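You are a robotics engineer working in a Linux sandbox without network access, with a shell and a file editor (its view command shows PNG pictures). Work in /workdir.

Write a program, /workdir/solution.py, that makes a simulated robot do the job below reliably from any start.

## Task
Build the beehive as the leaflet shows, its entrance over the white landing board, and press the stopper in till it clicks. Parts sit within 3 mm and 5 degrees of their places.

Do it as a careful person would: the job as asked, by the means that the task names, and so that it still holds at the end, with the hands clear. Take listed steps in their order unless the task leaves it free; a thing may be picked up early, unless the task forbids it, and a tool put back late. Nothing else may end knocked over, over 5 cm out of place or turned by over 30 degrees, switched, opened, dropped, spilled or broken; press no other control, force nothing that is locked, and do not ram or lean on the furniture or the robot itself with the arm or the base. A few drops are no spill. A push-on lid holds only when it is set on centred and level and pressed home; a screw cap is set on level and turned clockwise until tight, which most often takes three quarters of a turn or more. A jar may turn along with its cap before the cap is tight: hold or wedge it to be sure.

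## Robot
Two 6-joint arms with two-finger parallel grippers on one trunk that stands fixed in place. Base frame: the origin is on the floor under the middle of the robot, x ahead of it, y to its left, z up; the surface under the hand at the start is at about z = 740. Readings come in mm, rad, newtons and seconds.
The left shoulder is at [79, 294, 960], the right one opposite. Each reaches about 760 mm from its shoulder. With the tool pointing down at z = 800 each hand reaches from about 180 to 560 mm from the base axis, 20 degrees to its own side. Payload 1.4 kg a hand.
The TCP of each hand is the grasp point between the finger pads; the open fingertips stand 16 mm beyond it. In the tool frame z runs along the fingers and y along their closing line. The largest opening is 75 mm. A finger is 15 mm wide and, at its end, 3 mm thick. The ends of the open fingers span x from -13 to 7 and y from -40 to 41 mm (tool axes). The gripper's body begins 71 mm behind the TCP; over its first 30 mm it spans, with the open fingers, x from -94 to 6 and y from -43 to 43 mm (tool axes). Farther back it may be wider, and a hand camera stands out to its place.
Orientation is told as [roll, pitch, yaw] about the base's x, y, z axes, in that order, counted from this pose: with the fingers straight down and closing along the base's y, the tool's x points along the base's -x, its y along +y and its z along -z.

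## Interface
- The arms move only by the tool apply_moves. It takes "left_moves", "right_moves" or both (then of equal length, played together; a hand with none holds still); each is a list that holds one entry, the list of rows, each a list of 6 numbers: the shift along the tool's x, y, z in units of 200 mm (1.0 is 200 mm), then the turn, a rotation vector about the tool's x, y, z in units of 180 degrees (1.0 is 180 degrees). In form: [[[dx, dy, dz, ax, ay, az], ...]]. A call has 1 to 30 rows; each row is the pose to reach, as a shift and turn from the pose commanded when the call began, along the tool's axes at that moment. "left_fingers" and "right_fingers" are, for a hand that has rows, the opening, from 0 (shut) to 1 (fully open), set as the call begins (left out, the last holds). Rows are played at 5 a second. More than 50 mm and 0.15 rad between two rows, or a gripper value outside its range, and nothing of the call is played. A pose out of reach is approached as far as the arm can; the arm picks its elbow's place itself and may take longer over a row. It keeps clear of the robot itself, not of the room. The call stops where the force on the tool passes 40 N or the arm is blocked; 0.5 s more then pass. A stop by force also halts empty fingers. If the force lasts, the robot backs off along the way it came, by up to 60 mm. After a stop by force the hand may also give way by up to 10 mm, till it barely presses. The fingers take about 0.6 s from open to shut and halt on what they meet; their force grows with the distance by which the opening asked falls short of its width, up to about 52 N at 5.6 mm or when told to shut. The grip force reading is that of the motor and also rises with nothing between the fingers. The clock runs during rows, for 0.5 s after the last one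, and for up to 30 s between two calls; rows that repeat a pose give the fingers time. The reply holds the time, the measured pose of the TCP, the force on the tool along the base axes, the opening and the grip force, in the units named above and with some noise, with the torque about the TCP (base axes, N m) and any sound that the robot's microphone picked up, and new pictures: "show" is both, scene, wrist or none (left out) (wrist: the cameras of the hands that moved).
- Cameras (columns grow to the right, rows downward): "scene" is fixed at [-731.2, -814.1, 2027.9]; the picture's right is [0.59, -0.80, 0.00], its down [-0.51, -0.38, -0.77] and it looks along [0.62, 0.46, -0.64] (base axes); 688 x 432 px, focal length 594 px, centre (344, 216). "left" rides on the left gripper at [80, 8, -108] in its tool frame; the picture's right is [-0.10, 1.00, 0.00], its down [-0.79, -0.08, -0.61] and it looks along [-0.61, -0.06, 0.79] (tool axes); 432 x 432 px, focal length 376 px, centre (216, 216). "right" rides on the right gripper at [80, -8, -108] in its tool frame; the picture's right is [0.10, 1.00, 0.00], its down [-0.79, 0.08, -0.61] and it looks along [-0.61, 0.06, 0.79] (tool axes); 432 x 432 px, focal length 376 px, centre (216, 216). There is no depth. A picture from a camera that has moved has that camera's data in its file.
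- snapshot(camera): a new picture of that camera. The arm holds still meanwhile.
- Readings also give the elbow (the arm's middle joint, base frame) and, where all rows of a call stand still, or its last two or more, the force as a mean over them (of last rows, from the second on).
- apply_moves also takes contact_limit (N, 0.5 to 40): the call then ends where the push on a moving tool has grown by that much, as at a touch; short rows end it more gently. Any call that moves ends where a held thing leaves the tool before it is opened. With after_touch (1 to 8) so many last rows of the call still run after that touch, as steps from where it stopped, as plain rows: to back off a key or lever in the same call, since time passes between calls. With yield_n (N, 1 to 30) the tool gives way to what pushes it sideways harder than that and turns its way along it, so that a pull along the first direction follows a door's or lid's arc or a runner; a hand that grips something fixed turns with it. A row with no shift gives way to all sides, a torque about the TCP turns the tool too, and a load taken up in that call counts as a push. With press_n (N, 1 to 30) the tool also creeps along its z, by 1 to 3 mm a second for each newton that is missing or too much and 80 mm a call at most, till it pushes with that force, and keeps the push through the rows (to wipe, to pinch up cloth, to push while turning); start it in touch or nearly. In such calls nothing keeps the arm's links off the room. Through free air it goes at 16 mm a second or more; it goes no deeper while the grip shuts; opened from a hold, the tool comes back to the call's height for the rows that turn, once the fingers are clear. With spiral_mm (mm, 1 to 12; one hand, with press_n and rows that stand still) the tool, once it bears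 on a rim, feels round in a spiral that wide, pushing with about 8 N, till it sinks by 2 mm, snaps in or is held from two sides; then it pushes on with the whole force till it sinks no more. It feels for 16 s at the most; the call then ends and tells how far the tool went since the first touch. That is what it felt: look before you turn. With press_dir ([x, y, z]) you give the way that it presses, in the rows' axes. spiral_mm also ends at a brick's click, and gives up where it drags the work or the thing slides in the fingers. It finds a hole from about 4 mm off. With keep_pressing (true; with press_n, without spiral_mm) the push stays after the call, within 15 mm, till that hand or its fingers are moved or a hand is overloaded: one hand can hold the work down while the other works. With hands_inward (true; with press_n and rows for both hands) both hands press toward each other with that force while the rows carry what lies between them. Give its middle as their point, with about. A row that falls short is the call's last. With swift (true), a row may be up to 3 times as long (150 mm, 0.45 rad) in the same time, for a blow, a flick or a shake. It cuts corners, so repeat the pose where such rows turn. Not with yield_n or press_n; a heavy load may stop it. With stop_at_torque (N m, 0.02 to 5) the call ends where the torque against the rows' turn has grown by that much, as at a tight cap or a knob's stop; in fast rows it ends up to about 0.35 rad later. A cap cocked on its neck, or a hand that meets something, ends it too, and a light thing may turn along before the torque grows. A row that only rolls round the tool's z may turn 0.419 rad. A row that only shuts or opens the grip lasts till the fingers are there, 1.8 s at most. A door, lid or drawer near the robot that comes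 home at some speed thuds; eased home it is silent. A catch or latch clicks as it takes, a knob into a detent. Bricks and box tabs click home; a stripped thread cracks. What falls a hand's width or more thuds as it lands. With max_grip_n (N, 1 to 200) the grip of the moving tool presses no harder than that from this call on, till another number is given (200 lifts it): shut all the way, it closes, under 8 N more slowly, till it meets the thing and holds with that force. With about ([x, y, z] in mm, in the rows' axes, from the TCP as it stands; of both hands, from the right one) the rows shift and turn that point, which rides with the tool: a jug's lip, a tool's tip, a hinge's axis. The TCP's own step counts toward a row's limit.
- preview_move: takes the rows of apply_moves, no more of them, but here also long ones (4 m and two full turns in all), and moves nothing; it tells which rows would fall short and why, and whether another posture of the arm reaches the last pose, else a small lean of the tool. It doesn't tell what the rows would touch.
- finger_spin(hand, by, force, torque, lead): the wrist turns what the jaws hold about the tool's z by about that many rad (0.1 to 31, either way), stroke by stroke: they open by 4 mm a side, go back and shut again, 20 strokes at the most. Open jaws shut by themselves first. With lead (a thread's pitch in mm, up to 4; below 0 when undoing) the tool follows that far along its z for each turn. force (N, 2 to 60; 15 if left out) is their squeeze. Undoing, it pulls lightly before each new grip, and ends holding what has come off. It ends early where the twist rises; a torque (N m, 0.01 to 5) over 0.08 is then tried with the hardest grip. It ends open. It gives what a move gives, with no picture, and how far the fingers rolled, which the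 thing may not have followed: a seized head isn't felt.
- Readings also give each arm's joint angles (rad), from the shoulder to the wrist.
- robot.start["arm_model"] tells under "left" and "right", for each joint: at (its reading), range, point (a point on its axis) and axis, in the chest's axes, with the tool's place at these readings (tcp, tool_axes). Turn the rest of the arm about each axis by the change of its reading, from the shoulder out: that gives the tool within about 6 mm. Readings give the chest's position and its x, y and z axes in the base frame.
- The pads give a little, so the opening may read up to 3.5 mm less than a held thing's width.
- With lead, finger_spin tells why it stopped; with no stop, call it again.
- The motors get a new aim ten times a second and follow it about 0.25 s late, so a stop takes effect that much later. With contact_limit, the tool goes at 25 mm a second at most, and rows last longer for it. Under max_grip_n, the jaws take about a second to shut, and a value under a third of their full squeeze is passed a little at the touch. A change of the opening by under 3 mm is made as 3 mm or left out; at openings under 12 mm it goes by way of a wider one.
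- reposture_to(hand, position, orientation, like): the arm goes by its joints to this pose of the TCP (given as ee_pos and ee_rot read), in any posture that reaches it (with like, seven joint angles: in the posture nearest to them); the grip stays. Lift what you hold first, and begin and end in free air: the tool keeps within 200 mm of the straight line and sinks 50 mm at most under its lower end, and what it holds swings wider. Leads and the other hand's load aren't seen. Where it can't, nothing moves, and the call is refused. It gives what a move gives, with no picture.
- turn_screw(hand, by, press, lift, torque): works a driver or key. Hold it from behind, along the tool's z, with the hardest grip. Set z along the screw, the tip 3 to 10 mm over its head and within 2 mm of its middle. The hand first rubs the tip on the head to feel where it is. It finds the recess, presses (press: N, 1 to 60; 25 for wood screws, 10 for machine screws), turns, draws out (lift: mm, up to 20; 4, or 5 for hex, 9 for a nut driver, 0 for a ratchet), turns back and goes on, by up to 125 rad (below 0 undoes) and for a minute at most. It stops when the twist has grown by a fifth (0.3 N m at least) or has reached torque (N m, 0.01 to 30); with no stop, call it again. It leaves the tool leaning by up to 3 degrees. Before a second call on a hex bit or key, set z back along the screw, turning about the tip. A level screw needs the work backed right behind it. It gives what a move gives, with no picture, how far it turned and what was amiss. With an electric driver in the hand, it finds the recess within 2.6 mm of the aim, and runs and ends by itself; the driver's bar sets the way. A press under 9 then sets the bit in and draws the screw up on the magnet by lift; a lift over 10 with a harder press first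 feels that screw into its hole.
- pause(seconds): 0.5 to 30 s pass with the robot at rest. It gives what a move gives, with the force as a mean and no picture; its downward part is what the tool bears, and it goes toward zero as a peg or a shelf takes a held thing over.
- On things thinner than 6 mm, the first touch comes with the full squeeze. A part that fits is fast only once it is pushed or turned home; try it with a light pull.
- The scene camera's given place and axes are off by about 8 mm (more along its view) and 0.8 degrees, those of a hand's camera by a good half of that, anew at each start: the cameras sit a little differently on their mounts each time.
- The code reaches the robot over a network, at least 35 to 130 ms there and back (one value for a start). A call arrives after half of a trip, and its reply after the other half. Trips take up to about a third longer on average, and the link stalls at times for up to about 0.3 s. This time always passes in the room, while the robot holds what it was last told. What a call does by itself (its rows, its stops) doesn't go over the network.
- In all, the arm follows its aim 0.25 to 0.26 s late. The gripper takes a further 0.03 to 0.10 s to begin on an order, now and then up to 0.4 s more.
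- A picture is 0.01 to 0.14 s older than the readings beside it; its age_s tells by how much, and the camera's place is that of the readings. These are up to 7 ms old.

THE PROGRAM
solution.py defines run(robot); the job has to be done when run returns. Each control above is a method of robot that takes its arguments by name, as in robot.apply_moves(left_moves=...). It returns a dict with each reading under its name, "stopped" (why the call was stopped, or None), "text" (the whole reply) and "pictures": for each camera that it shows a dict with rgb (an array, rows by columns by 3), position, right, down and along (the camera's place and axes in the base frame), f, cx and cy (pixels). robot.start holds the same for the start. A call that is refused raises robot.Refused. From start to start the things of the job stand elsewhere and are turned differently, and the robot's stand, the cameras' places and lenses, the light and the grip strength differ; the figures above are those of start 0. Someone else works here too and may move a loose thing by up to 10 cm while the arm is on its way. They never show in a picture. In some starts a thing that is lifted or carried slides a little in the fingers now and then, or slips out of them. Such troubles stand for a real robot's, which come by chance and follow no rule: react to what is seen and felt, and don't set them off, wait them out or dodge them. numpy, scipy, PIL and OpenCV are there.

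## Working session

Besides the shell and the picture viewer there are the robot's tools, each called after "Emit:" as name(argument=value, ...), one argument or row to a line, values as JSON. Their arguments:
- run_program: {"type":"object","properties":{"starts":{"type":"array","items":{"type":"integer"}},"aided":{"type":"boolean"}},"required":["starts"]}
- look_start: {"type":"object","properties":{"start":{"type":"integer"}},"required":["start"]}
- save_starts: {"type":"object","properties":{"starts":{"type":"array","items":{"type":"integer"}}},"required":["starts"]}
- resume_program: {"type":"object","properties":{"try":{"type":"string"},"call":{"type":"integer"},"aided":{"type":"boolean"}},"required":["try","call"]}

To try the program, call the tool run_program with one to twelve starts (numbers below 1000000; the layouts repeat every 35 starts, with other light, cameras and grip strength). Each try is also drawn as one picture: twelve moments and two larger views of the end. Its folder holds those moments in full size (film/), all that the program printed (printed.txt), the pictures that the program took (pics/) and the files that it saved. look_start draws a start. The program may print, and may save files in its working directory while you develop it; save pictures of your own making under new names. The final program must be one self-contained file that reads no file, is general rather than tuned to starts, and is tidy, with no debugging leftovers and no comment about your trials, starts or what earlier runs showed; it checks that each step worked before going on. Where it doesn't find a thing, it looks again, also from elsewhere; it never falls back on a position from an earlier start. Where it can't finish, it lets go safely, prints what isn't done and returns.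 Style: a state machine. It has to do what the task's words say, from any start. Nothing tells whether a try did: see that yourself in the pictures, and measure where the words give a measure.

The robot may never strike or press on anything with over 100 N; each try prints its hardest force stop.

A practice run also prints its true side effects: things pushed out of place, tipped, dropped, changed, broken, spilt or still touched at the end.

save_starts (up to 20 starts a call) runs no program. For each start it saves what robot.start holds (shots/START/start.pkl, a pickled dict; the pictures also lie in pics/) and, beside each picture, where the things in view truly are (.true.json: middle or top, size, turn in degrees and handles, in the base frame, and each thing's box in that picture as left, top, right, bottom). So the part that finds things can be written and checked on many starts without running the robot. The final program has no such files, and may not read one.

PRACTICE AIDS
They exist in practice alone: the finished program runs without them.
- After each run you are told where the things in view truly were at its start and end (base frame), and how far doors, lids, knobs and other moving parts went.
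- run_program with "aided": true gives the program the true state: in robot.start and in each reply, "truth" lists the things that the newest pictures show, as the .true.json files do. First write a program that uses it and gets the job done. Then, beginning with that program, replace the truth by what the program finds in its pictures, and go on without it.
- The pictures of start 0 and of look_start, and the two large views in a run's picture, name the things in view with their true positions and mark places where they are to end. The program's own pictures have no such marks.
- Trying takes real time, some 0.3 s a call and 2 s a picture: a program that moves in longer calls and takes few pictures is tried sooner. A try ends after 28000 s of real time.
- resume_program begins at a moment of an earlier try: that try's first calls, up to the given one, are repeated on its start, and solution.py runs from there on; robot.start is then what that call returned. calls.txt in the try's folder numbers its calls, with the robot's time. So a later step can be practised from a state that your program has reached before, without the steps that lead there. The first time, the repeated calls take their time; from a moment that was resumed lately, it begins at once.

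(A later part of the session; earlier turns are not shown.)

Emit:
run_program(
  starts=[175,176,177,178,179,180,181,182,183,184,185,186],
)

```text
start 175: the program ran to its end; ended at 488 s after 205 calls; force stops 0; side effects: none; picture: runs/052_start175/film.png
truly, at the start (base frame, mm): hive floor middle [407.0, 179.0, 759.0], turned 98.0 degrees; yellow nest box middle [249.0, 419.0, 770.0], turned -168.0 degrees; entrance spout middle [561.0, -180.0, 753.0], turned -84.0 degrees; brood divider middle [212.0, -82.0, 752.0], turned -152.0 degrees; green brood box middle [468.0, 378.0, 770.0], turned -88.0 degrees; blue honey box middle [492.0, 576.0, 763.0], turned 4.0 degrees; feeder cup middle [523.0, -245.0, 753.0], turned 116.0 degrees; feeder cup middle [372.0, -317.0, 753.0], turned 19.0 degrees; red hive roof middle [406.0, -101.0, 758.0], turned -79.0 degrees; vent stopper middle [251.0, -259.0, 753.0], turned 88.0 degrees; stopper holder middle [370.0, -245.0, 748.0], turned -90.0 degrees; leaflet middle [669.0, 108.0, 873.0], turned -93.0 degrees
truly, at the end (base frame, mm): hive floor middle [407.0, 179.0, 759.0], turned 98.0 degrees; yellow nest box middle [392.0, 176.0, 798.0], turned 98.0 degrees; green brood box middle [392.0, 176.0, 848.0], turned -82.0 degrees; blue honey box middle [391.0, 175.0, 891.0], turned -82.0 degrees; red hive roof middle [391.0, 175.0, 922.0], turned -82.0 degrees; vent stopper middle [391.0, 175.0, 924.0], turned 140.0 degrees; stopper holder middle [370.0, -245.0, 748.0], turned -90.0 degrees
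86 s: the yellow nest box is in its place.
175 s: the entrance spout is in its place.
215 s: the brood divider is in its place.
250 s: the green brood box is in its place.
291 s: the blue honey box is in its place.
330 s: the feeder cup is in its place.
366 s: the feeder cup is in its place.
414 s: the red hive roof is in its place.
484 s: the vent stopper is in its place.

start 176: the program ran to its end; ended at 598 s after 254 calls; force stops 0; side effects: none; picture: runs/052_start176/film.png
truly, at the start (base frame, mm): hive floor middle [389.0, 172.0, 759.0], turned -84.0 degrees; yellow nest box middle [267.0, 363.0, 770.0], turned -95.0 degrees; entrance spout middle [579.0, 93.0, 753.0], turned -21.0 degrees; brood divider middle [293.0, -76.0, 752.0], turned -60.0 degrees; green brood box middle [490.0, 367.0, 770.0], turned -91.0 degrees; blue honey box middle [440.0, 575.0, 763.0], turned 109.0 degrees; feeder cup middle [648.0, -299.0, 753.0], turned -37.0 degrees; feeder cup middle [548.0, -211.0, 753.0], turned 103.0 degrees; red hive roof middle [510.0, -53.0, 758.0], turned -71.0 degrees; vent stopper middle [344.0, -237.0, 753.0], turned -146.0 degrees; stopper holder middle [420.0, -245.0, 748.0], turned -90.0 degrees; leaflet middle [734.0, 161.0, 873.0], turned -91.0 degrees
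truly, at the end (base frame, mm): hive floor middle [390.0, 172.0, 759.0], turned -84.0 degrees; yellow nest box middle [405.0, 174.0, 798.0], turned -84.0 degrees; entrance spout middle [334.0, 167.0, 791.0], turned -84.0 degrees; green brood box middle [404.0, 174.0, 848.0], turned -84.0 degrees; blue honey box middle [404.0, 173.0, 891.0], turned 96.0 degrees; red hive roof middle [404.0, 173.0, 922.0], turned -84.0 degrees; vent stopper middle [404.0, 173.0, 924.0], turned -111.0 degrees; stopper holder middle [420.0, -245.0, 748.0], turned -90.0 degrees
82 s: the yellow nest box is in its place.
234 s: the entrance spout is in its place.
304 s: the brood divider is in its place.
340 s: the green brood box is in its place.
377 s: the blue honey box is in its place.
417 s: the feeder cup is in its place.
454 s: the feeder cup is in its place.
506 s: the red hive roof is in its place.
594 s: the vent stopper is in its place.

start 177: the program ran to its end; ended at 476 s after 203 calls; force stops 0; side effects: none; picture: runs/052_start177/film.png
truly, at the start (base frame, mm): hive floor middle [339.0, 110.0, 759.0], turned -17.0 degrees; yellow nest box middle [300.0, 320.0, 770.0], turned -93.0 degrees; entrance spout middle [360.0, -183.0, 753.0], turned -169.0 degrees; brood divider middle [716.0, -188.0, 752.0], turned 3.0 degrees; green brood box middle [524.0, 357.0, 770.0], turned 99.0 degrees; blue honey box middle [586.0, 593.0, 763.0], turned 29.0 degrees; feeder cup middle [358.0, -314.0, 753.0], turned -19.0 degrees; feeder cup middle [490.0, -180.0, 753.0], turned 9.0 degrees; red hive roof middle [559.0, -8.0, 758.0], turned -77.0 degrees; vent stopper middle [337.0, -85.0, 753.0], turned 0.0 degrees; stopper holder middle [470.0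, -295.0, 748.0], turned -90.0 degrees
truly, at the end (base frame, mm): hive floor middle [339.0, 110.0, 759.0], turned -17.0 degrees; yellow nest box middle [344.0, 125.0, 798.0], turned -17.0 degrees; green brood box middle [344.0, 125.0, 848.0], turned -18.0 degrees; blue honey box middle [343.0, 125.0, 891.0], turned -18.0 degrees; red hive roof middle [343.0, 125.0, 922.0], turned -18.0 degrees; vent stopper middle [343.0, 125.0, 924.0], turned 24.0 degrees; stopper holder middle [470.0, -295.0, 748.0], turned -90.0 degrees
87 s: the yellow nest box is in its place.
127 s: the entrance spout is in its place.
180 s: the brood divider is in its place.
224 s: the green brood box is in its place.
282 s: the blue honey box is in its place.
332 s: the feeder cup is in its place.
369 s: the feeder cup is in its place.
407 s: the red hive roof is in its place.
472 s: the vent stopper is in its place.

start 178: the program ran to its end; ended at 487 s after 205 calls; force stops 0; side effects: none; picture: runs/052_start178/film.png
truly, at the start (base frame, mm): hive floor middle [419.0, 69.0, 759.0], turned -84.0 degrees; yellow nest box middle [357.0, 261.0, 770.0], turned -91.0 degrees; entrance spout middle [653.0, -243.0, 753.0], turned -109.0 degrees; brood divider middle [334.0, -103.0, 752.0], turned 72.0 degrees; green brood box middle [539.0, 259.0, 770.0], turned -96.0 degrees; blue honey box middle [525.0, 465.0, 763.0], turned -162.0 degrees; feeder cup middle [236.0, -128.0, 753.0], turned -144.0 degrees; feeder cup middle [486.0, -246.0, 753.0], turned 131.0 degrees; red hive roof middle [527.0, -124.0, 758.0], turned -86.0 degrees; vent stopper middle [321.0, -353.0, 753.0], turned -107.0 degrees; stopper holder middle [420.0, -345.0, 748.0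], turned -90.0 degrees; leaflet middle [739.0, 187.0, 873.0], turned -88.0 degrees
truly, at the end (base frame, mm): hive floor middle [419.0, 69.0, 759.0], turned -84.0 degrees; yellow nest box middle [434.0, 71.0, 798.0], turned -84.0 degrees; entrance spout middle [363.0, 62.0, 791.0], turned -84.0 degrees; green brood box middle [434.0, 70.0, 848.0], turned -84.0 degrees; blue honey box middle [434.0, 70.0, 891.0], turned 96.0 degrees; red hive roof middle [433.0, 69.0, 922.0], turned -84.0 degrees; vent stopper middle [433.0, 69.0, 924.0], turned -27.0 degrees; stopper holder middle [420.0, -345.0, 748.0], turned -90.0 degrees
82 s: the yellow nest box is in its place.
167 s: the entrance spout is in its place.
210 s: the brood divider is in its place.
246 s: the green brood box is in its place.
286 s: the blue honey box is in its place.
326 s: the feeder cup is in its place.
368 s: the feeder cup is in its place.
412 s: the red hive roof is in its place.
452 s: the vent stopper is in its place.

start 179: the program ran to its end; ended at 480 s after 202 calls; force stops 0; side effects: none; picture: runs/052_start179/film.png
truly, at the start (base frame, mm): hive floor middle [336.0, 106.0, 759.0], turned -89.0 degrees; yellow nest box middle [250.0, 312.0, 770.0], turned 8.0 degrees; entrance spout middle [304.0, -436.0, 753.0], turned 103.0 degrees; brood divider middle [253.0, -133.0, 752.0], turned -160.0 degrees; green brood box middle [454.0, 319.0, 770.0], turned 153.0 degrees; blue honey box middle [343.0, 541.0, 763.0], turned 93.0 degrees; feeder cup middle [453.0, -316.0, 753.0], turned 115.0 degrees; feeder cup middle [559.0, -358.0, 753.0], turned -151.0 degrees; red hive roof middle [452.0, -76.0, 758.0], turned -91.0 degrees; vent stopper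 middle [410.0, -217.0, 753.0], turned -38.0 degrees; stopper holder middle [370.0, -295.0, 748.0], turned -90.0 degrees
truly, at the end (base frame, mm): hive floor middle [336.0, 106.0, 759.0], turned -89.0 degrees; yellow nest box middle [351.0, 106.0, 798.0], turned -89.0 degrees; entrance spout middle [280.0, 105.0, 791.0], turned -89.0 degrees; green brood box middle [351.0, 106.0, 848.0], turned 91.0 degrees; blue honey box middle [351.0, 106.0, 891.0], turned -89.0 degrees; red hive roof middle [351.0, 105.0, 922.0], turned -89.0 degrees; vent stopper middle [351.0, 105.0, 924.0], turned 12.0 degrees; stopper holder middle [370.0, -295.0, 748.0], turned -90.0 degrees
92 s: the yellow nest box is in its place.
170 s: the entrance spout is in its place.
215 s: the brood divider is in its place.
250 s: the green brood box is in its place.
296 s: the blue honey box is in its place.
334 s: the feeder cup is in its place.
370 s: the feeder cup is in its place.
412 s: the red hive roof is in its place.
454 s: the vent stopper is in its place.

start 180: the program ran to its end; ended at 458 s after 190 calls; force stops 0; side effects: none; picture: runs/052_start180/film.png
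truly, at the start (base frame, mm): hive floor middle [440.0, 120.0, 759.0], turned -90.0 degrees; yellow nest box middle [380.0, 293.0, 770.0], turned 93.0 degrees; entrance spout middle [414.0, -209.0, 753.0], turned -20.0 degrees; brood divider middle [304.0, -160.0, 752.0], turned -1.0 degrees; green brood box middle [556.0, 335.0, 770.0], turned -102.0 degrees; blue honey box middle [464.0, 514.0, 763.0], turned 172.0 degrees; feeder cup middle [387.0, -31.0, 753.0], turned 73.0 degrees; feeder cup middle [446.0, -129.0, 753.0], turned -1.0 degrees; red hive roof middle [557.0, -71.0, 758.0], turned -86.0 degrees; vent stopper middle [412.0, -339.0, 753.0], turned -39.0 degrees; stopper holder middle [470.0, -295.0, 748.0], turned -90.0 degrees
truly, at the end (base frame, mm): hive floor middle [440.0, 120.0, 759.0], turned -90.0 degrees; yellow nest box middle [455.0, 120.0, 798.0], turned -90.0 degrees; entrance spout middle [384.0, 121.0, 791.0], turned -90.0 degrees; green brood box middle [455.0, 121.0, 848.0], turned -90.0 degrees; blue honey box middle [454.0, 121.0, 891.0], turned 90.0 degrees; red hive roof middle [454.0, 120.0, 922.0], turned -90.0 degrees; vent stopper middle [454.0, 120.0, 924.0], turned 12.0 degrees; stopper holder middle [470.0, -295.0, 748.0], turned -90.0 degrees
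98 s: the yellow nest box is in its place.
141 s: the entrance spout is in its place.
202 s: the brood divider is in its place.
238 s: the green brood box is in its place.
275 s: the blue honey box is in its place.
309 s: the feeder cup is in its place.
342 s: the feeder cup is in its place.
386 s: the red hive roof is in its place.
430 s: the vent stopper is in its place.

start 181: the program ran to its end; ended at 573 s after 234 calls; force stops 0; side effects: none; picture: runs/052_start181/film.png
truly, at the start (base frame, mm): hive floor middle [422.0, 96.0, 759.0], turned -90.0 degrees; yellow nest box middle [310.0, 301.0, 770.0], turned -77.0 degrees; entrance spout middle [296.0, -283.0, 753.0], turned 24.0 degrees; brood divider middle [312.0, -102.0, 752.0], turned 37.0 degrees; green brood box middle [542.0, 332.0, 770.0], turned 176.0 degrees; blue honey box middle [405.0, 589.0, 763.0], turned 7.0 degrees; feeder cup middle [359.0, -254.0, 753.0], turned -71.0 degrees; feeder cup middle [539.0, -227.0, 753.0], turned 141.0 degrees; red hive roof middle [543.0, -100.0, 758.0], turned -92.0 degrees; stopper holder middle [470.0, -295.0, 748.0], turned -90.0 degrees
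truly, at the end (base frame, mm): hive floor middle [368.0, 113.0, 759.0], turned -89.0 degrees; yellow nest box middle [383.0, 114.0, 798.0], turned -89.0 degrees; entrance spout middle [312.0, 113.0, 791.0], turned -89.0 degrees; green brood box middle [383.0, 114.0, 848.0], turned 91.0 degrees; blue honey box middle [382.0, 113.0, 891.0], turned -89.0 degrees; red hive roof middle [382.0, 113.0, 922.0], turned -89.0 degrees; vent stopper middle [382.0, 113.0, 924.0], turned -177.0 degrees; stopper holder middle [470.0, -295.0, 748.0], turned -90.0 degrees
136 s: the yellow nest box is in its place.
229 s: the entrance spout is in its place.
277 s: the brood divider is in its place.
319 s: the green brood box is in its place.
358 s: the blue honey box is in its place.
398 s: the feeder cup is in its place.
440 s: the feeder cup is in its place.
502 s: the red hive roof is in its place.
546 s: the vent stopper is in its place.

start 182: the program ran to its end; ended at 461 s after 195 calls; force stops 0; side effects: none; picture: runs/052_start182/film.png
truly, at the start (base frame, mm): hive floor middle [359.0, 60.0, 759.0], turned -80.0 degrees; yellow nest box middle [231.0, 260.0, 770.0], turned -86.0 degrees; entrance spout middle [307.0, -179.0, 753.0], turned -6.0 degrees; brood divider middle [225.0, -306.0, 752.0], turned 164.0 degrees; green brood box middle [442.0, 288.0, 770.0], turned -104.0 degrees; blue honey box middle [443.0, 513.0, 763.0], turned 7.0 degrees; feeder cup middle [326.0, -99.0, 753.0], turned 82.0 degrees; feeder cup middle [521.0, -402.0, 753.0], turned -29.0 degrees; red hive roof middle [474.0, -135.0, 758.0], turned -92.0 degrees; vent stopper middle [321.0, -401.0, 753.0], turned 93.0 degrees; stopper holder middle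 [370.0, -345.0, 748.0], turned -90.0 degrees; leaflet middle [682.0, 139.0, 873.0], turned -85.0 degrees
truly, at the end (base frame, mm): hive floor middle [359.0, 60.0, 759.0], turned -80.0 degrees; yellow nest box middle [374.0, 63.0, 798.0], turned -80.0 degrees; entrance spout middle [304.0, 51.0, 791.0], turned -81.0 degrees; green brood box middle [374.0, 63.0, 848.0], turned -80.0 degrees; red hive roof middle [373.0, 62.0, 922.0], turned -80.0 degrees; vent stopper middle [373.0, 62.0, 924.0], turned 177.0 degrees; stopper holder middle [370.0, -345.0, 748.0], turned -90.0 degrees
101 s: the yellow nest box is in its place.
141 s: the entrance spout is in its place.
186 s: the brood divider is in its place.
229 s: the green brood box is in its place.
266 s: the blue honey box is in its place.
305 s: the feeder cup is in its place.
346 s: the feeder cup is in its place.
395 s: the red hive roof is in its place.
435 s: the vent stopper is in its place.

start 183: the program ran to its end; ended at 504 s after 211 calls; force stops 0; side effects: none; picture: runs/052_start183/film.png
truly, at the start (base frame, mm): hive floor middle [308.0, 175.0, 759.0], turned -179.0 degrees; yellow nest box middle [353.0, 376.0, 770.0], turned -91.0 degrees; brood divider middle [303.0, -74.0, 752.0], turned -64.0 degrees; green brood box middle [541.0, 325.0, 770.0], turned -90.0 degrees; blue honey box middle [414.0, 554.0, 763.0], turned 94.0 degrees; feeder cup middle [440.0, -341.0, 753.0], turned -47.0 degrees; feeder cup middle [479.0, -183.0, 753.0], turned 20.0 degrees; red hive roof middle [504.0, -35.0, 758.0], turned -92.0 degrees; vent stopper middle [647.0, -58.0, 753.0], turned 89.0 degrees; stopper holder middle [420.0, -245.0, 748.0], turned -90.0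 degrees
truly, at the end (base frame, mm): hive floor middle [308.0, 175.0, 759.0], turned -179.0 degrees; yellow nest box middle [309.0, 159.0, 798.0], turned -179.0 degrees; red hive roof middle [307.0, 158.0, 922.0], turned -179.0 degrees; vent stopper middle [307.0, 158.0, 924.0], turned 136.0 degrees; stopper holder middle [420.0, -245.0, 748.0], turned -90.0 degrees
85 s: the yellow nest box is in its place.
184 s: the entrance spout is in its place.
223 s: the brood divider is in its place.
265 s: the green brood box is in its place.
306 s: the blue honey box is in its place.
344 s: the feeder cup is in its place.
381 s: the feeder cup is in its place.
427 s: the red hive roof is in its place.
480 s: the vent stopper is in its place.

start 184: the program ran to its end; ended at 558 s after 222 calls; force stops 0; side effects: none; picture: runs/052_start184/film.png
truly, at the start (base frame, mm): hive floor middle [432.0, 128.0, 759.0], turned -87.0 degrees; yellow nest box middle [362.0, 342.0, 770.0], turned 94.0 degrees; entrance spout middle [256.0, -285.0, 753.0], turned 157.0 degrees; brood divider middle [331.0, -32.0, 752.0], turned 92.0 degrees; green brood box middle [579.0, 333.0, 770.0], turned -98.0 degrees; blue honey box middle [462.0, 544.0, 763.0], turned -72.0 degrees; feeder cup middle [560.0, -292.0, 753.0], turned -3.0 degrees; feeder cup middle [490.0, -392.0, 753.0], turned 97.0 degrees; red hive roof middle [548.0, -114.0, 758.0], turned -93.0 degrees; vent stopper middle [410.0, -138.0, 753.0], turned 166.0 degrees; stopper holder middle [470.0, -295.0, 748.0], turned -90.0 degrees
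truly, at the end (base frame, mm): hive floor middle [432.0, 128.0, 759.0], turned -87.0 degrees; yellow nest box middle [447.0, 129.0, 798.0], turned -87.0 degrees; entrance spout middle [376.0, 125.0, 791.0], turned -87.0 degrees; green brood box middle [447.0, 128.0, 848.0], turned 93.0 degrees; red hive roof middle [446.0, 129.0, 922.0], turned -87.0 degrees; vent stopper middle [446.0, 129.0, 924.0], turned -172.0 degrees; stopper holder middle [470.0, -295.0, 748.0], turned -90.0 degrees
103 s: the yellow nest box is in its place.
150 s: the entrance spout is in its place.
199 s: the brood divider is in its place.
304 s: the green brood box is in its place.
364 s: the blue honey box is in its place.
406 s: the feeder cup is in its place.
446 s: the feeder cup is in its place.
494 s: the red hive roof is in its place.
554 s: the vent stopper is in its place.

start 185: the program ran to its end; ended at 513 s after 214 calls; force stops 0; side effects: none; picture: runs/052_start185/film.png
truly, at the start (base frame, mm): hive floor middle [430.0, 39.0, 759.0], turned -86.0 degrees; yellow nest box middle [393.0, 263.0, 770.0], turned 85.0 degrees; entrance spout middle [535.0, -432.0, 753.0], turned 149.0 degrees; brood divider middle [377.0, -189.0, 752.0], turned -108.0 degrees; green brood box middle [559.0, 273.0, 770.0], turned -90.0 degrees; blue honey box middle [437.0, 462.0, 763.0], turned 97.0 degrees; feeder cup middle [620.0, -321.0, 753.0], turned -174.0 degrees; feeder cup middle [370.0, -328.0, 753.0], turned -11.0 degrees; red hive roof middle [541.0, -188.0, 758.0], turned -88.0 degrees; vent stopper middle [545.0, -362.0, 753.0], turned 155.0 degrees; stopper holder middle [470.0, -345.0, 748.0], turned -90.0 degrees
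truly, at the end (base frame, mm): hive floor middle [430.0, 39.0, 759.0], turned -86.0 degrees; yellow nest box middle [444.0, 40.0, 798.0], turned -86.0 degrees; entrance spout middle [373.0, 35.0, 791.0], turned -86.0 degrees; green brood box middle [444.0, 40.0, 848.0], turned -86.0 degrees; blue honey box middle [444.0, 39.0, 891.0], turned -86.0 degrees; red hive roof middle [443.0, 39.0, 922.0], turned -86.0 degrees; vent stopper middle [443.0, 39.0, 924.0], turned -146.0 degrees; stopper holder middle [470.0, -345.0, 748.0], turned -90.0 degrees
96 s: the yellow nest box is in its place.
140 s: the entrance spout is in its place.
195 s: the brood divider is in its place.
257 s: the green brood box is in its place.
305 s: the blue honey box is in its place.
344 s: the feeder cup is in its place.
383 s: the feeder cup is in its place.
444 s: the red hive roof is in its place.
484 s: the vent stopper is in its place.

start 186: the program ran to its end; ended at 541 s after 224 calls; force stops 0; side effects: none; picture: runs/052_start186/film.png
truly, at the start (base frame, mm): hive floor middle [367.0, 124.0, 759.0], turned -84.0 degrees; yellow nest box middle [232.0, 322.0, 770.0], turned 94.0 degrees; entrance spout middle [223.0, -250.0, 753.0], turned 23.0 degrees; brood divider middle [222.0, -80.0, 752.0], turned 87.0 degrees; green brood box middle [452.0, 347.0, 770.0], turned -84.0 degrees; blue honey box middle [265.0, 581.0, 763.0], turned -134.0 degrees; feeder cup middle [557.0, -281.0, 753.0], turned 65.0 degrees; feeder cup middle [300.0, -403.0, 753.0], turned 104.0 degrees; red hive roof middle [452.0, -126.0, 758.0], turned -101.0 degrees; vent stopper middle [635.0, -284.0, 753.0], turned 174.0 degrees; stopper holder middle [370.0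, -295.0, 748.0], turned -90.0 degrees
truly, at the end (base frame, mm): hive floor middle [367.0, 124.0, 759.0], turned -84.0 degrees; yellow nest box middle [382.0, 126.0, 798.0], turned -84.0 degrees; entrance spout middle [311.0, 118.0, 791.0], turned -84.0 degrees; green brood box middle [382.0, 126.0, 848.0], turned -84.0 degrees; blue honey box middle [382.0, 126.0, 891.0], turned 96.0 degrees; red hive roof middle [381.0, 125.0, 922.0], turned -84.0 degrees; vent stopper middle [381.0, 125.0, 924.0], turned -133.0 degrees; stopper holder middle [370.0, -295.0, 748.0], turned -90.0 degrees
113 s: the yellow nest box is in its place.
217 s: the entrance spout is in its place.
261 s: the brood divider is in its place.
296 s: the green brood box is in its place.
335 s: the blue honey box is in its place.
376 s: the feeder cup is in its place.
412 s: the feeder cup is in its place.
462 s: the red hive roof is in its place.
510 s: the vent stopper is in its place.
```

View /workdir/runs/052_start181/film.png

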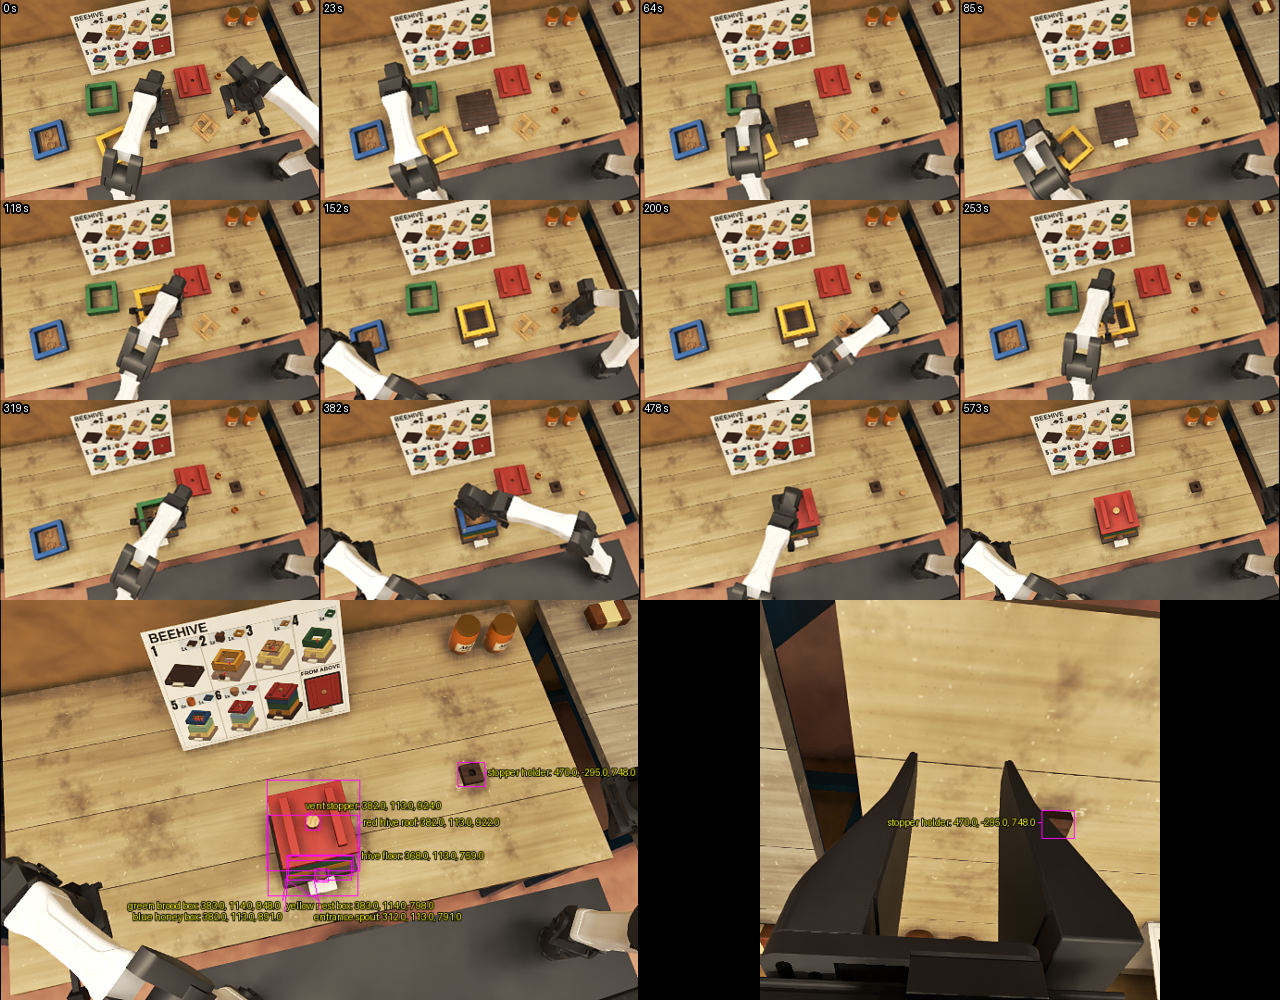

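```bash
cd /workdir; ls runs/052_start181; ls runs/052_start181/pics | head -70 | tr '\n' ' '; sed -n 18,60p runs/052_start181/calls.txt | tr '\n' '|'
```

```text
calls.txt
film
film.png
pics
printed.txt
solution.py
000_left.json 000_left.png 000_right.json 000_right.png 000_scene.json 000_scene.png 003_right.json 003_right.png 005_right.json 005_right.png 006_right.json 006_right.png 007_right.json 007_right.png 009_right.json 009_right.png 010_right.json 010_right.png 014_left.json 014_left.png 015_left.json 015_left.png 016_left.json 016_left.png 018_left.json 018_left.png 019_left.json 019_left.png 020_left.json 020_left.png 022_left.json 022_left.png 024_left.json 024_left.png 025_left.json 025_left.png 028_left.json 028_left.png 031_left.json 031_left.png 033_left.json 033_left.png 035_left.json 035_left.png 039_left.json 039_left.png 044_left.json 044_left.png 045_left.json 045_left.png 047_left.json 047_left.png 048_left.json 048_left.png 051_left.json 051_left.png 053_left.json 053_left.png 056_left.json 056_left.png 057_left.json 057_left.png 061_left.json 061_left.png 064_left.json 064_left.png 067_left.json 067_left.png 072_right.json 072_right.png 18 54.4 s apply_moves|19 58.8 s apply_moves|20 60.1 s apply_moves|21 62.5 s apply_moves|22 64.0 s apply_moves|23 66.4 s apply_moves|24 68.3 s apply_moves|25 70.1 s apply_moves|26 72.5 s apply_moves|27 78.4 s apply_moves|28 79.9 s apply_moves|29 82.4 s apply_moves|30 85.4 s apply_moves|31 86.8 s apply_moves|32 88.5 s apply_moves|33 90.1 s apply_moves|34 94.0 s apply_moves|35 98.9 s apply_moves|36 101.0 s apply_moves|37 102.4 s apply_moves|38 104.8 s apply_moves|39 106.3 s apply_moves|40 108.7 s apply_moves|41 110.6 s apply_moves|42 112.3 s apply_moves|43 118.2 s apply_moves|44 120.0 s apply_moves|45 121.6 s apply_moves|46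 124.1 s apply_moves|47 128.0 s apply_moves|48 130.6 s apply_moves|49 132.5 s apply_moves|50 134.3 s apply_moves|51 136.1 s apply_moves|52 143.7 s apply_moves|53 144.5 s apply_moves|54 147.2 s apply_moves|55 148.5 s apply_moves|56 151.0 s apply_moves|57 152.5 s apply_moves|58 155.1 s apply_moves|59 157.3 s apply_moves|60 159.0 s apply_moves|
```

Emit:
run_program(
  starts=[187,188,189,190,191,192,193,194,195,196,197,198],
)

```text
start 187: the program ran to its end; ended at 461 s after 186 calls; force stops 0; side effects: none; picture: runs/053_start187/film.png
truly, at the start (base frame, mm): hive floor middle [510.0, 154.0, 759.0], turned 170.0 degrees; yellow nest box middle [285.0, 301.0, 770.0], turned 106.0 degrees; entrance spout middle [348.0, 2.0, 753.0], turned -113.0 degrees; brood divider middle [261.0, 105.0, 752.0], turned 59.0 degrees; green brood box middle [470.0, 391.0, 770.0], turned -92.0 degrees; blue honey box middle [507.0, 579.0, 763.0], turned -24.0 degrees; feeder cup middle [622.0, -185.0, 753.0], turned -68.0 degrees; feeder cup middle [328.0, -136.0, 753.0], turned 153.0 degrees; red hive roof middle [483.0, -65.0, 758.0], turned -2.0 degrees; vent stopper middle [244.0, -92.0, 753.0], turned -21.0 degrees; stopper holder middle [420.0, -245.0, 748.0], turned -90.0 degrees
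truly, at the end (base frame, mm): hive floor middle [510.0, 154.0, 759.0], turned 170.0 degrees; yellow nest box middle [507.0, 139.0, 798.0], turned 170.0 degrees; entrance spout middle [519.0, 210.0, 791.0], turned 170.0 degrees; green brood box middle [507.0, 139.0, 848.0], turned 170.0 degrees; blue honey box middle [506.0, 140.0, 891.0], turned -10.0 degrees; red hive roof middle [506.0, 140.0, 922.0], turned -10.0 degrees; vent stopper middle [506.0, 140.0, 924.0], turned 27.0 degrees; stopper holder middle [420.0, -245.0, 748.0], turned -90.0 degrees
99 s: the yellow nest box is in its place.
134 s: the entrance spout is in its place.
172 s: the brood divider is in its place.
212 s: the green brood box is in its place.
254 s: the blue honey box is in its place.
302 s: the feeder cup is in its place.
347 s: the feeder cup is in its place.
392 s: the red hive roof is in its place.
455 s: the vent stopper is in its place.

start 188: the program ran to its end; ended at 454 s after 191 calls; force stops 0; side effects: none; picture: runs/053_start188/film.png
truly, at the start (base frame, mm): hive floor middle [395.0, 70.0, 759.0], turned 2.0 degrees; yellow nest box middle [335.0, 292.0, 770.0], turned -88.0 degrees; entrance spout middle [507.0, -376.0, 753.0], turned -29.0 degrees; brood divider middle [317.0, -260.0, 752.0], turned -177.0 degrees; green brood box middle [523.0, 275.0, 770.0], turned -1.0 degrees; blue honey box middle [505.0, 491.0, 763.0], turned 134.0 degrees; feeder cup middle [545.0, -314.0, 753.0], turned -158.0 degrees; feeder cup middle [514.0, -464.0, 753.0], turned -145.0 degrees; red hive roof middle [488.0, -160.0, 758.0], turned -102.0 degrees; vent stopper middle [600.0, -297.0, 753.0], turned -40.0 degrees; stopper holder middle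 [420.0, -345.0, 748.0], turned -90.0 degrees; leaflet middle [733.0, 0.0, 873.0], turned -86.0 degrees
truly, at the end (base frame, mm): hive floor middle [395.0, 70.0, 759.0], turned 2.0 degrees; yellow nest box middle [394.0, 85.0, 798.0], turned 1.0 degrees; entrance spout middle [396.0, 14.0, 791.0], turned 2.0 degrees; green brood box middle [394.0, 85.0, 848.0], turned 1.0 degrees; blue honey box middle [394.0, 84.0, 891.0], turned -179.0 degrees; red hive roof middle [393.0, 84.0, 922.0], turned 1.0 degrees; vent stopper middle [393.0, 84.0, 924.0], turned 6.0 degrees; stopper holder middle [420.0, -345.0, 748.0], turned -90.0 degrees
91 s: the yellow nest box is in its place.
130 s: the entrance spout is in its place.
174 s: the brood divider is in its place.
223 s: the green brood box is in its place.
263 s: the blue honey box is in its place.
304 s: the feeder cup is in its place.
341 s: the feeder cup is in its place.
381 s: the red hive roof is in its place.
429 s: the vent stopper is in its place.

start 189: the program ran to its end; ended at 544 s after 228 calls; force stops 0; side effects: none; picture: runs/053_start189/film.png
truly, at the start (base frame, mm): hive floor middle [477.0, 116.0, 759.0], turned 8.0 degrees; yellow nest box middle [309.0, 390.0, 770.0], turned -160.0 degrees; entrance spout middle [269.0, 21.0, 753.0], turned -28.0 degrees; brood divider middle [297.0, -125.0, 752.0], turned -19.0 degrees; green brood box middle [507.0, 316.0, 770.0], turned -88.0 degrees; blue honey box middle [590.0, 528.0, 763.0], turned -116.0 degrees; feeder cup middle [596.0, -243.0, 753.0], turned -14.0 degrees; feeder cup middle [436.0, -447.0, 753.0], turned -173.0 degrees; red hive roof middle [505.0, -85.0, 758.0], turned -90.0 degrees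; vent stopper middle [456.0, -205.0, 753.0], turned 164.0 degrees; stopper holder middle [420.0, -295.0, 748.0], turned -90.0 degrees; leaflet middle [709.0, 100.0, 873.0], turned -91.0 degrees
truly, at the end (base frame, mm): hive floor middle [477.0, 116.0, 759.0], turned 8.0 degrees; yellow nest box middle [475.0, 131.0, 798.0], turned 8.0 degrees; green brood box middle [475.0, 131.0, 848.0], turned -172.0 degrees; blue honey box middle [474.0, 131.0, 891.0], turned -172.0 degrees; red hive roof middle [474.0, 132.0, 922.0], turned -172.0 degrees; vent stopper middle [474.0, 132.0, 924.0], turned -169.0 degrees; stopper holder middle [420.0, -295.0, 748.0], turned -90.0 degrees
145 s: the yellow nest box is in its place.
220 s: the entrance spout is in its place.
270 s: the brood divider is in its place.
306 s: the green brood box is in its place.
356 s: the blue honey box is in its place.
396 s: the feeder cup is in its place.
432 s: the feeder cup is in its place.
483 s: the red hive roof is in its place.
540 s: the vent stopper is in its place.

start 190: the program ran to its end; ended at 527 s after 217 calls; force stops 0; side effects: none; picture: runs/053_start190/film.png
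truly, at the start (base frame, mm): hive floor middle [413.0, 125.0, 759.0], turned -88.0 degrees; yellow nest box middle [328.0, 357.0, 770.0], turned -55.0 degrees; entrance spout middle [367.0, -184.0, 753.0], turned 23.0 degrees; brood divider middle [295.0, -69.0, 752.0], turned 62.0 degrees; green brood box middle [515.0, 320.0, 770.0], turned -90.0 degrees; blue honey box middle [413.0, 577.0, 763.0], turned 120.0 degrees; feeder cup middle [476.0, -403.0, 753.0], turned 159.0 degrees; feeder cup middle [644.0, -256.0, 753.0], turned 45.0 degrees; red hive roof middle [505.0, -116.0, 758.0], turned -94.0 degrees; vent stopper middle [576.0, -310.0, 753.0], turned 169.0 degrees; stopper holder middle [420.0, -295.0, 748.0], turned -90.0 degrees
truly, at the end (base frame, mm): hive floor middle [413.0, 125.0, 759.0], turned -88.0 degrees; yellow nest box middle [428.0, 125.0, 798.0], turned -88.0 degrees; entrance spout middle [357.0, 122.0, 791.0], turned -88.0 degrees; green brood box middle [428.0, 125.0, 848.0], turned -88.0 degrees; red hive roof middle [427.0, 124.0, 922.0], turned -88.0 degrees; vent stopper middle [427.0, 124.0, 924.0], turned -147.0 degrees; stopper holder middle [420.0, -295.0, 748.0], turned -90.0 degrees
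91 s: the yellow nest box is in its place.
135 s: the entrance spout is in its place.
189 s: the brood divider is in its place.
264 s: the green brood box is in its place.
308 s: the blue honey box is in its place.
351 s: the feeder cup is in its place.
388 s: the feeder cup is in its place.
445 s: the red hive roof is in its place.
499 s: the vent stopper is in its place.

start 191: the program ran to its end; ended at 577 s after 236 calls; force stops 0; side effects: none; picture: runs/053_start191/film.png
truly, at the start (base frame, mm): hive floor middle [340.0, 120.0, 759.0], turned -90.0 degrees; yellow nest box middle [242.0, 315.0, 770.0], turned -73.0 degrees; entrance spout middle [293.0, -2.0, 753.0], turned -168.0 degrees; brood divider middle [243.0, -217.0, 752.0], turned -23.0 degrees; green brood box middle [487.0, 345.0, 770.0], turned 15.0 degrees; blue honey box middle [390.0, 578.0, 763.0], turned -24.0 degrees; feeder cup middle [203.0, -88.0, 753.0], turned 12.0 degrees; feeder cup middle [487.0, -237.0, 753.0], turned -138.0 degrees; red hive roof middle [491.0, -73.0, 758.0], turned -94.0 degrees; vent stopper middle [662.0, -171.0, 753.0], turned -3.0 degrees; stopper holder middle [370.0, -295.0, 748.0], turned -90.0 degrees; leaflet middle [698.0, 108.0, 873.0], turned -88.0 degrees
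truly, at the end (base frame, mm): hive floor middle [340.0, 120.0, 759.0], turned -90.0 degrees; yellow nest box middle [355.0, 120.0, 798.0], turned -90.0 degrees; entrance spout middle [283.0, 120.0, 791.0], turned -90.0 degrees; green brood box middle [354.0, 120.0, 848.0], turned -90.0 degrees; red hive roof middle [353.0, 120.0, 922.0], turned -90.0 degrees; vent stopper middle [353.0, 120.0, 924.0], turned 29.0 degrees; stopper holder middle [370.0, -295.0, 748.0], turned -90.0 degrees
101 s: the yellow nest box is in its place.
173 s: the entrance spout is in its place.
233 s: the brood divider is in its place.
276 s: the green brood box is in its place.
317 s: the blue honey box is in its place.
356 s: the feeder cup is in its place.
423 s: the feeder cup is in its place.
465 s: the red hive roof is in its place.
573 s: the vent stopper is in its place.

start 192: the program ran to its end; ended at 549 s after 231 calls; force stops 0; side effects: none; picture: runs/053_start192/film.png
truly, at the start (base frame, mm): hive floor middle [384.0, 122.0, 759.0], turned -98.0 degrees; yellow nest box middle [229.0, 426.0, 770.0], turned 12.0 degrees; entrance spout middle [592.0, -230.0, 753.0], turned 136.0 degrees; brood divider middle [212.0, -126.0, 752.0], turned -128.0 degrees; green brood box middle [452.0, 323.0, 770.0], turned -97.0 degrees; blue honey box middle [464.0, 548.0, 763.0], turned -101.0 degrees; feeder cup middle [338.0, -415.0, 753.0], turned 54.0 degrees; feeder cup middle [252.0, -336.0, 753.0], turned -50.0 degrees; red hive roof middle [456.0, -80.0, 758.0], turned -87.0 degrees; vent stopper middle [317.0, -167.0, 753.0], turned -20.0 degrees; stopper holder middle [370.0, -295.0, 748.0], turned -90.0 degrees; leaflet middle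 [677.0, 92.0, 873.0], turned -84.0 degrees
truly, at the end (base frame, mm): hive floor middle [384.0, 122.0, 759.0], turned -98.0 degrees; yellow nest box middle [399.0, 120.0, 798.0], turned -98.0 degrees; entrance spout middle [328.0, 130.0, 791.0], turned -98.0 degrees; green brood box middle [399.0, 120.0, 848.0], turned -98.0 degrees; blue honey box middle [398.0, 119.0, 891.0], turned 82.0 degrees; red hive roof middle [398.0, 119.0, 922.0], turned -98.0 degrees; vent stopper middle [398.0, 119.0, 924.0], turned -2.0 degrees; stopper holder middle [370.0, -295.0, 748.0], turned -90.0 degrees
88 s: the yellow nest box is in its place.
175 s: the entrance spout is in its place.
220 s: the brood divider is in its place.
257 s: the green brood box is in its place.
301 s: the blue honey box is in its place.
350 s: the feeder cup is in its place.
389 s: the feeder cup is in its place.
436 s: the red hive roof is in its place.
523 s: the vent stopper is in its place.

start 193: the program ran to its end; ended at 582 s after 242 calls; force stops 0; side effects: none; picture: runs/053_start193/film.png
truly, at the start (base frame, mm): hive floor middle [436.0, 138.0, 759.0], turned -91.0 degrees; yellow nest box middle [255.0, 324.0, 770.0], turned -76.0 degrees; entrance spout middle [332.0, -63.0, 753.0], turned 71.0 degrees; brood divider middle [219.0, 42.0, 752.0], turned -163.0 degrees; green brood box middle [432.0, 339.0, 770.0], turned -85.0 degrees; blue honey box middle [433.0, 548.0, 763.0], turned 72.0 degrees; feeder cup middle [285.0, -198.0, 753.0], turned 146.0 degrees; red hive roof middle [578.0, -230.0, 758.0], turned 176.0 degrees; vent stopper middle [482.0, -99.0, 753.0], turned -143.0 degrees; stopper holder middle [370.0, -295.0, 748.0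], turned -90.0 degrees; leaflet middle [683.0, 114.0, 873.0], turned -87.0 degrees
truly, at the end (base frame, mm): hive floor middle [436.0, 138.0, 759.0], turned -91.0 degrees; yellow nest box middle [451.0, 138.0, 798.0], turned -91.0 degrees; entrance spout middle [380.0, 139.0, 791.0], turned -91.0 degrees; green brood box middle [451.0, 137.0, 848.0], turned -91.0 degrees; blue honey box middle [451.0, 138.0, 891.0], turned -91.0 degrees; red hive roof middle [450.0, 138.0, 922.0], turned -91.0 degrees; vent stopper middle [450.0, 138.0, 924.0], turned -110.0 degrees; stopper holder middle [370.0, -295.0, 748.0], turned -90.0 degrees
92 s: the yellow nest box is in its place.
183 s: the entrance spout is in its place.
227 s: the brood divider is in its place.
263 s: the green brood box is in its place.
305 s: the blue honey box is in its place.
347 s: the feeder cup is in its place.
397 s: the feeder cup is in its place.
482 s: the red hive roof is in its place.
578 s: the vent stopper is in its place.

start 194: the program ran to its end; ended at 567 s after 236 calls; force stops 0; side effects: none; picture: runs/053_start194/film.png
truly, at the start (base frame, mm): hive floor middle [371.0, 63.0, 759.0], turned 98.0 degrees; yellow nest box middle [289.0, 287.0, 770.0], turned -102.0 degrees; entrance spout middle [318.0, -98.0, 753.0], turned 74.0 degrees; brood divider middle [263.0, -254.0, 752.0], turned 4.0 degrees; green brood box middle [465.0, 270.0, 770.0], turned -90.0 degrees; blue honey box middle [327.0, 523.0, 763.0], turned 83.0 degrees; feeder cup middle [617.0, -280.0, 753.0], turned 68.0 degrees; feeder cup middle [220.0, -136.0, 753.0], turned 53.0 degrees; red hive roof middle [443.0, -163.0, 758.0], turned -93.0 degrees; vent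 stopper middle [432.0, -440.0, 753.0], turned 42.0 degrees; stopper holder middle [370.0, -345.0, 748.0], turned -90.0 degrees; leaflet middle [670.0, 81.0, 873.0], turned -95.0 degrees
truly, at the end (base frame, mm): hive floor middle [371.0, 63.0, 759.0], turned 98.0 degrees; yellow nest box middle [356.0, 61.0, 798.0], turned 98.0 degrees; green brood box middle [356.0, 61.0, 848.0], turned -83.0 degrees; blue honey box middle [355.0, 60.0, 891.0], turned -83.0 degrees; red hive roof middle [355.0, 60.0, 922.0], turned -83.0 degrees; vent stopper middle [355.0, 60.0, 924.0], turned 123.0 degrees; stopper holder middle [370.0, -345.0, 748.0], turned -90.0 degrees
92 s: the yellow nest box is in its place.
195 s: the entrance spout is in its place.
250 s: the brood divider is in its place.
291 s: the green brood box is in its place.
335 s: the blue honey box is in its place.
390 s: the feeder cup is in its place.
433 s: the feeder cup is in its place.
485 s: the red hive roof is in its place.
540 s: the vent stopper is in its place.

start 195: the program ran to its end; ended at 499 s after 201 calls; force stops 0; side effects: none; picture: runs/053_start195/film.png
truly, at the start (base frame, mm): hive floor middle [345.0, 114.0, 759.0], turned -176.0 degrees; yellow nest box middle [365.0, 327.0, 770.0], turned -95.0 degrees; entrance spout middle [394.0, -70.0, 753.0], turned -11.0 degrees; brood divider middle [330.0, -189.0, 752.0], turned 175.0 degrees; green brood box middle [545.0, 257.0, 770.0], turned -109.0 degrees; blue honey box middle [477.0, 545.0, 763.0], turned -69.0 degrees; feeder cup middle [648.0, -274.0, 753.0], turned 87.0 degrees; feeder cup middle [460.0, -394.0, 753.0], turned 92.0 degrees; red hive roof middle [607.0, -38.0, 758.0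], turned -94.0 degrees; vent stopper middle [606.0, -197.0, 753.0], turned -122.0 degrees; stopper holder middle [470.0, -295.0, 748.0], turned -90.0 degrees
truly, at the end (base frame, mm): hive floor middle [345.0, 114.0, 759.0], turned -176.0 degrees; yellow nest box middle [346.0, 98.0, 798.0], turned -176.0 degrees; entrance spout middle [341.0, 170.0, 791.0], turned -176.0 degrees; green brood box middle [346.0, 98.0, 848.0], turned -176.0 degrees; blue honey box middle [345.0, 98.0, 891.0], turned -176.0 degrees; red hive roof middle [345.0, 97.0, 922.0], turned 4.0 degrees; vent stopper middle [345.0, 97.0, 924.0], turned -92.0 degrees; stopper holder middle [470.0, -295.0, 748.0], turned -90.0 degrees
102 s: the yellow nest box is in its place.
177 s: the entrance spout is in its place.
223 s: the brood divider is in its place.
272 s: the green brood box is in its place.
312 s: the blue honey box is in its place.
351 s: the feeder cup is in its place.
387 s: the feeder cup is in its place.
429 s: the red hive roof is in its place.
471 s: the vent stopper is in its place.

start 196: the program ran to its end; ended at 582 s after 232 calls; force stops 0; side effects: none; picture: runs/053_start196/film.png
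truly, at the start (base frame, mm): hive floor middle [462.0, 112.0, 759.0], turned -91.0 degrees; yellow nest box middle [337.0, 314.0, 770.0], turned 157.0 degrees; entrance spout middle [468.0, -371.0, 753.0], turned 172.0 degrees; brood divider middle [346.0, -140.0, 752.0], turned -9.0 degrees; green brood box middle [540.0, 292.0, 770.0], turned -92.0 degrees; blue honey box middle [514.0, 580.0, 763.0], turned 20.0 degrees; feeder cup middle [249.0, 71.0, 753.0], turned 20.0 degrees; feeder cup middle [788.0, -148.0, 753.0], turned -38.0 degrees; red hive roof middle [545.0, -123.0, 758.0], turned -86.0 degrees; vent stopper middle [417.0, -234.0, 753.0], turned 12.0 degrees; stopper holder middle [470.0, -295.0, 748.0], turned -90.0 degrees
truly, at the end (base frame, mm): hive floor middle [462.0, 112.0, 759.0], turned -91.0 degrees; yellow nest box middle [477.0, 112.0, 798.0], turned -91.0 degrees; entrance spout middle [405.0, 113.0, 791.0], turned -91.0 degrees; green brood box middle [476.0, 112.0, 848.0], turned -91.0 degrees; blue honey box middle [476.0, 112.0, 891.0], turned -91.0 degrees; red hive roof middle [476.0, 111.0, 922.0], turned -91.0 degrees; vent stopper middle [476.0, 111.0, 924.0], turned 43.0 degrees; stopper holder middle [470.0, -295.0, 748.0], turned -90.0 degrees
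89 s: the yellow nest box is in its place.
131 s: the entrance spout is in its place.
198 s: the brood divider is in its place.
235 s: the green brood box is in its place.
279 s: the blue honey box is in its place.
425 s: the feeder cup is in its place.
462 s: the feeder cup is in its place.
512 s: the red hive roof is in its place.
556 s: the vent stopper is in its place.

start 197: the program ran to its end; ended at 568 s after 219 calls; force stops 0; side effects: none; picture: runs/053_start197/film.png
truly, at the start (base frame, mm): hive floor middle [391.0, 164.0, 759.0], turned -91.0 degrees; yellow nest box middle [332.0, 365.0, 770.0], turned 89.0 degrees; entrance spout middle [528.0, 66.0, 753.0], turned 152.0 degrees; brood divider middle [344.0, -125.0, 752.0], turned -1.0 degrees; green brood box middle [501.0, 364.0, 770.0], turned -91.0 degrees; blue honey box middle [526.0, 608.0, 763.0], turned 69.0 degrees; feeder cup middle [386.0, -320.0, 753.0], turned -123.0 degrees; feeder cup middle [604.0, -326.0, 753.0], turned -60.0 degrees; red hive roof middle [508.0, -75.0, 758.0], turned -91.0 degrees; vent stopper middle [636.0, -253.0, 753.0], turned -91.0 degrees; stopper holder middle [420.0, -245.0, 748.0], turned -90.0 degrees
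truly, at the end (base frame, mm): hive floor middle [391.0, 164.0, 759.0], turned -91.0 degrees; yellow nest box middle [407.0, 164.0, 798.0], turned -91.0 degrees; entrance spout middle [335.0, 165.0, 791.0], turned -91.0 degrees; green brood box middle [406.0, 164.0, 848.0], turned -91.0 degrees; blue honey box middle [406.0, 163.0, 891.0], turned -91.0 degrees; red hive roof middle [405.0, 163.0, 922.0], turned -91.0 degrees; vent stopper middle [405.0, 163.0, 924.0], turned -57.0 degrees; stopper holder middle [420.0, -245.0, 748.0], turned -90.0 degrees
84 s: the yellow nest box is in its place.
124 s: the entrance spout is in its place.
167 s: the brood divider is in its place.
241 s: the green brood box is in its place.
284 s: the blue honey box is in its place.
325 s: the feeder cup is in its place.
364 s: the feeder cup is in its place.
492 s: the red hive roof is in its place.
539 s: the vent stopper is in its place.

start 198: the program ran to its end; ended at 451 s after 188 calls; force stops 0; side effects: none; picture: runs/053_start198/film.png
truly, at the start (base frame, mm): hive floor middle [340.0, 67.0, 759.0], turned -94.0 degrees; yellow nest box middle [352.0, 290.0, 770.0], turned -85.0 degrees; entrance spout middle [503.0, -334.0, 753.0], turned -176.0 degrees; brood divider middle [359.0, -134.0, 752.0], turned -10.0 degrees; green brood box middle [525.0, 279.0, 770.0], turned -94.0 degrees; blue honey box middle [528.0, 498.0, 763.0], turned 165.0 degrees; feeder cup middle [318.0, -228.0, 753.0], turned -139.0 degrees; feeder cup middle [259.0, -171.0, 753.0], turned -159.0 degrees; red hive roof middle [511.0, -136.0, 758.0], turned -91.0 degrees; vent stopper middle [605.0, -389.0, 753.0], turned 104.0 degrees; stopper holder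 middle [420.0, -345.0, 748.0], turned -90.0 degrees
truly, at the end (base frame, mm): hive floor middle [340.0, 67.0, 759.0], turned -94.0 degrees; yellow nest box middle [356.0, 65.0, 798.0], turned -94.0 degrees; entrance spout middle [284.0, 70.0, 791.0], turned -94.0 degrees; green brood box middle [356.0, 65.0, 848.0], turned -94.0 degrees; blue honey box middle [355.0, 65.0, 891.0], turned 86.0 degrees; red hive roof middle [355.0, 65.0, 922.0], turned -94.0 degrees; vent stopper middle [355.0, 65.0, 924.0], turned 160.0 degrees; stopper holder middle [420.0, -345.0, 748.0], turned -90.0 degrees
86 s: the yellow nest box is in its place.
133 s: the entrance spout is in its place.
171 s: the brood divider is in its place.
214 s: the green brood box is in its place.
253 s: the blue honey box is in its place.
292 s: the feeder cup is in its place.
337 s: the feeder cup is in its place.
376 s: the red hive roof is in its place.
419 s: the vent stopper is in its place.
```

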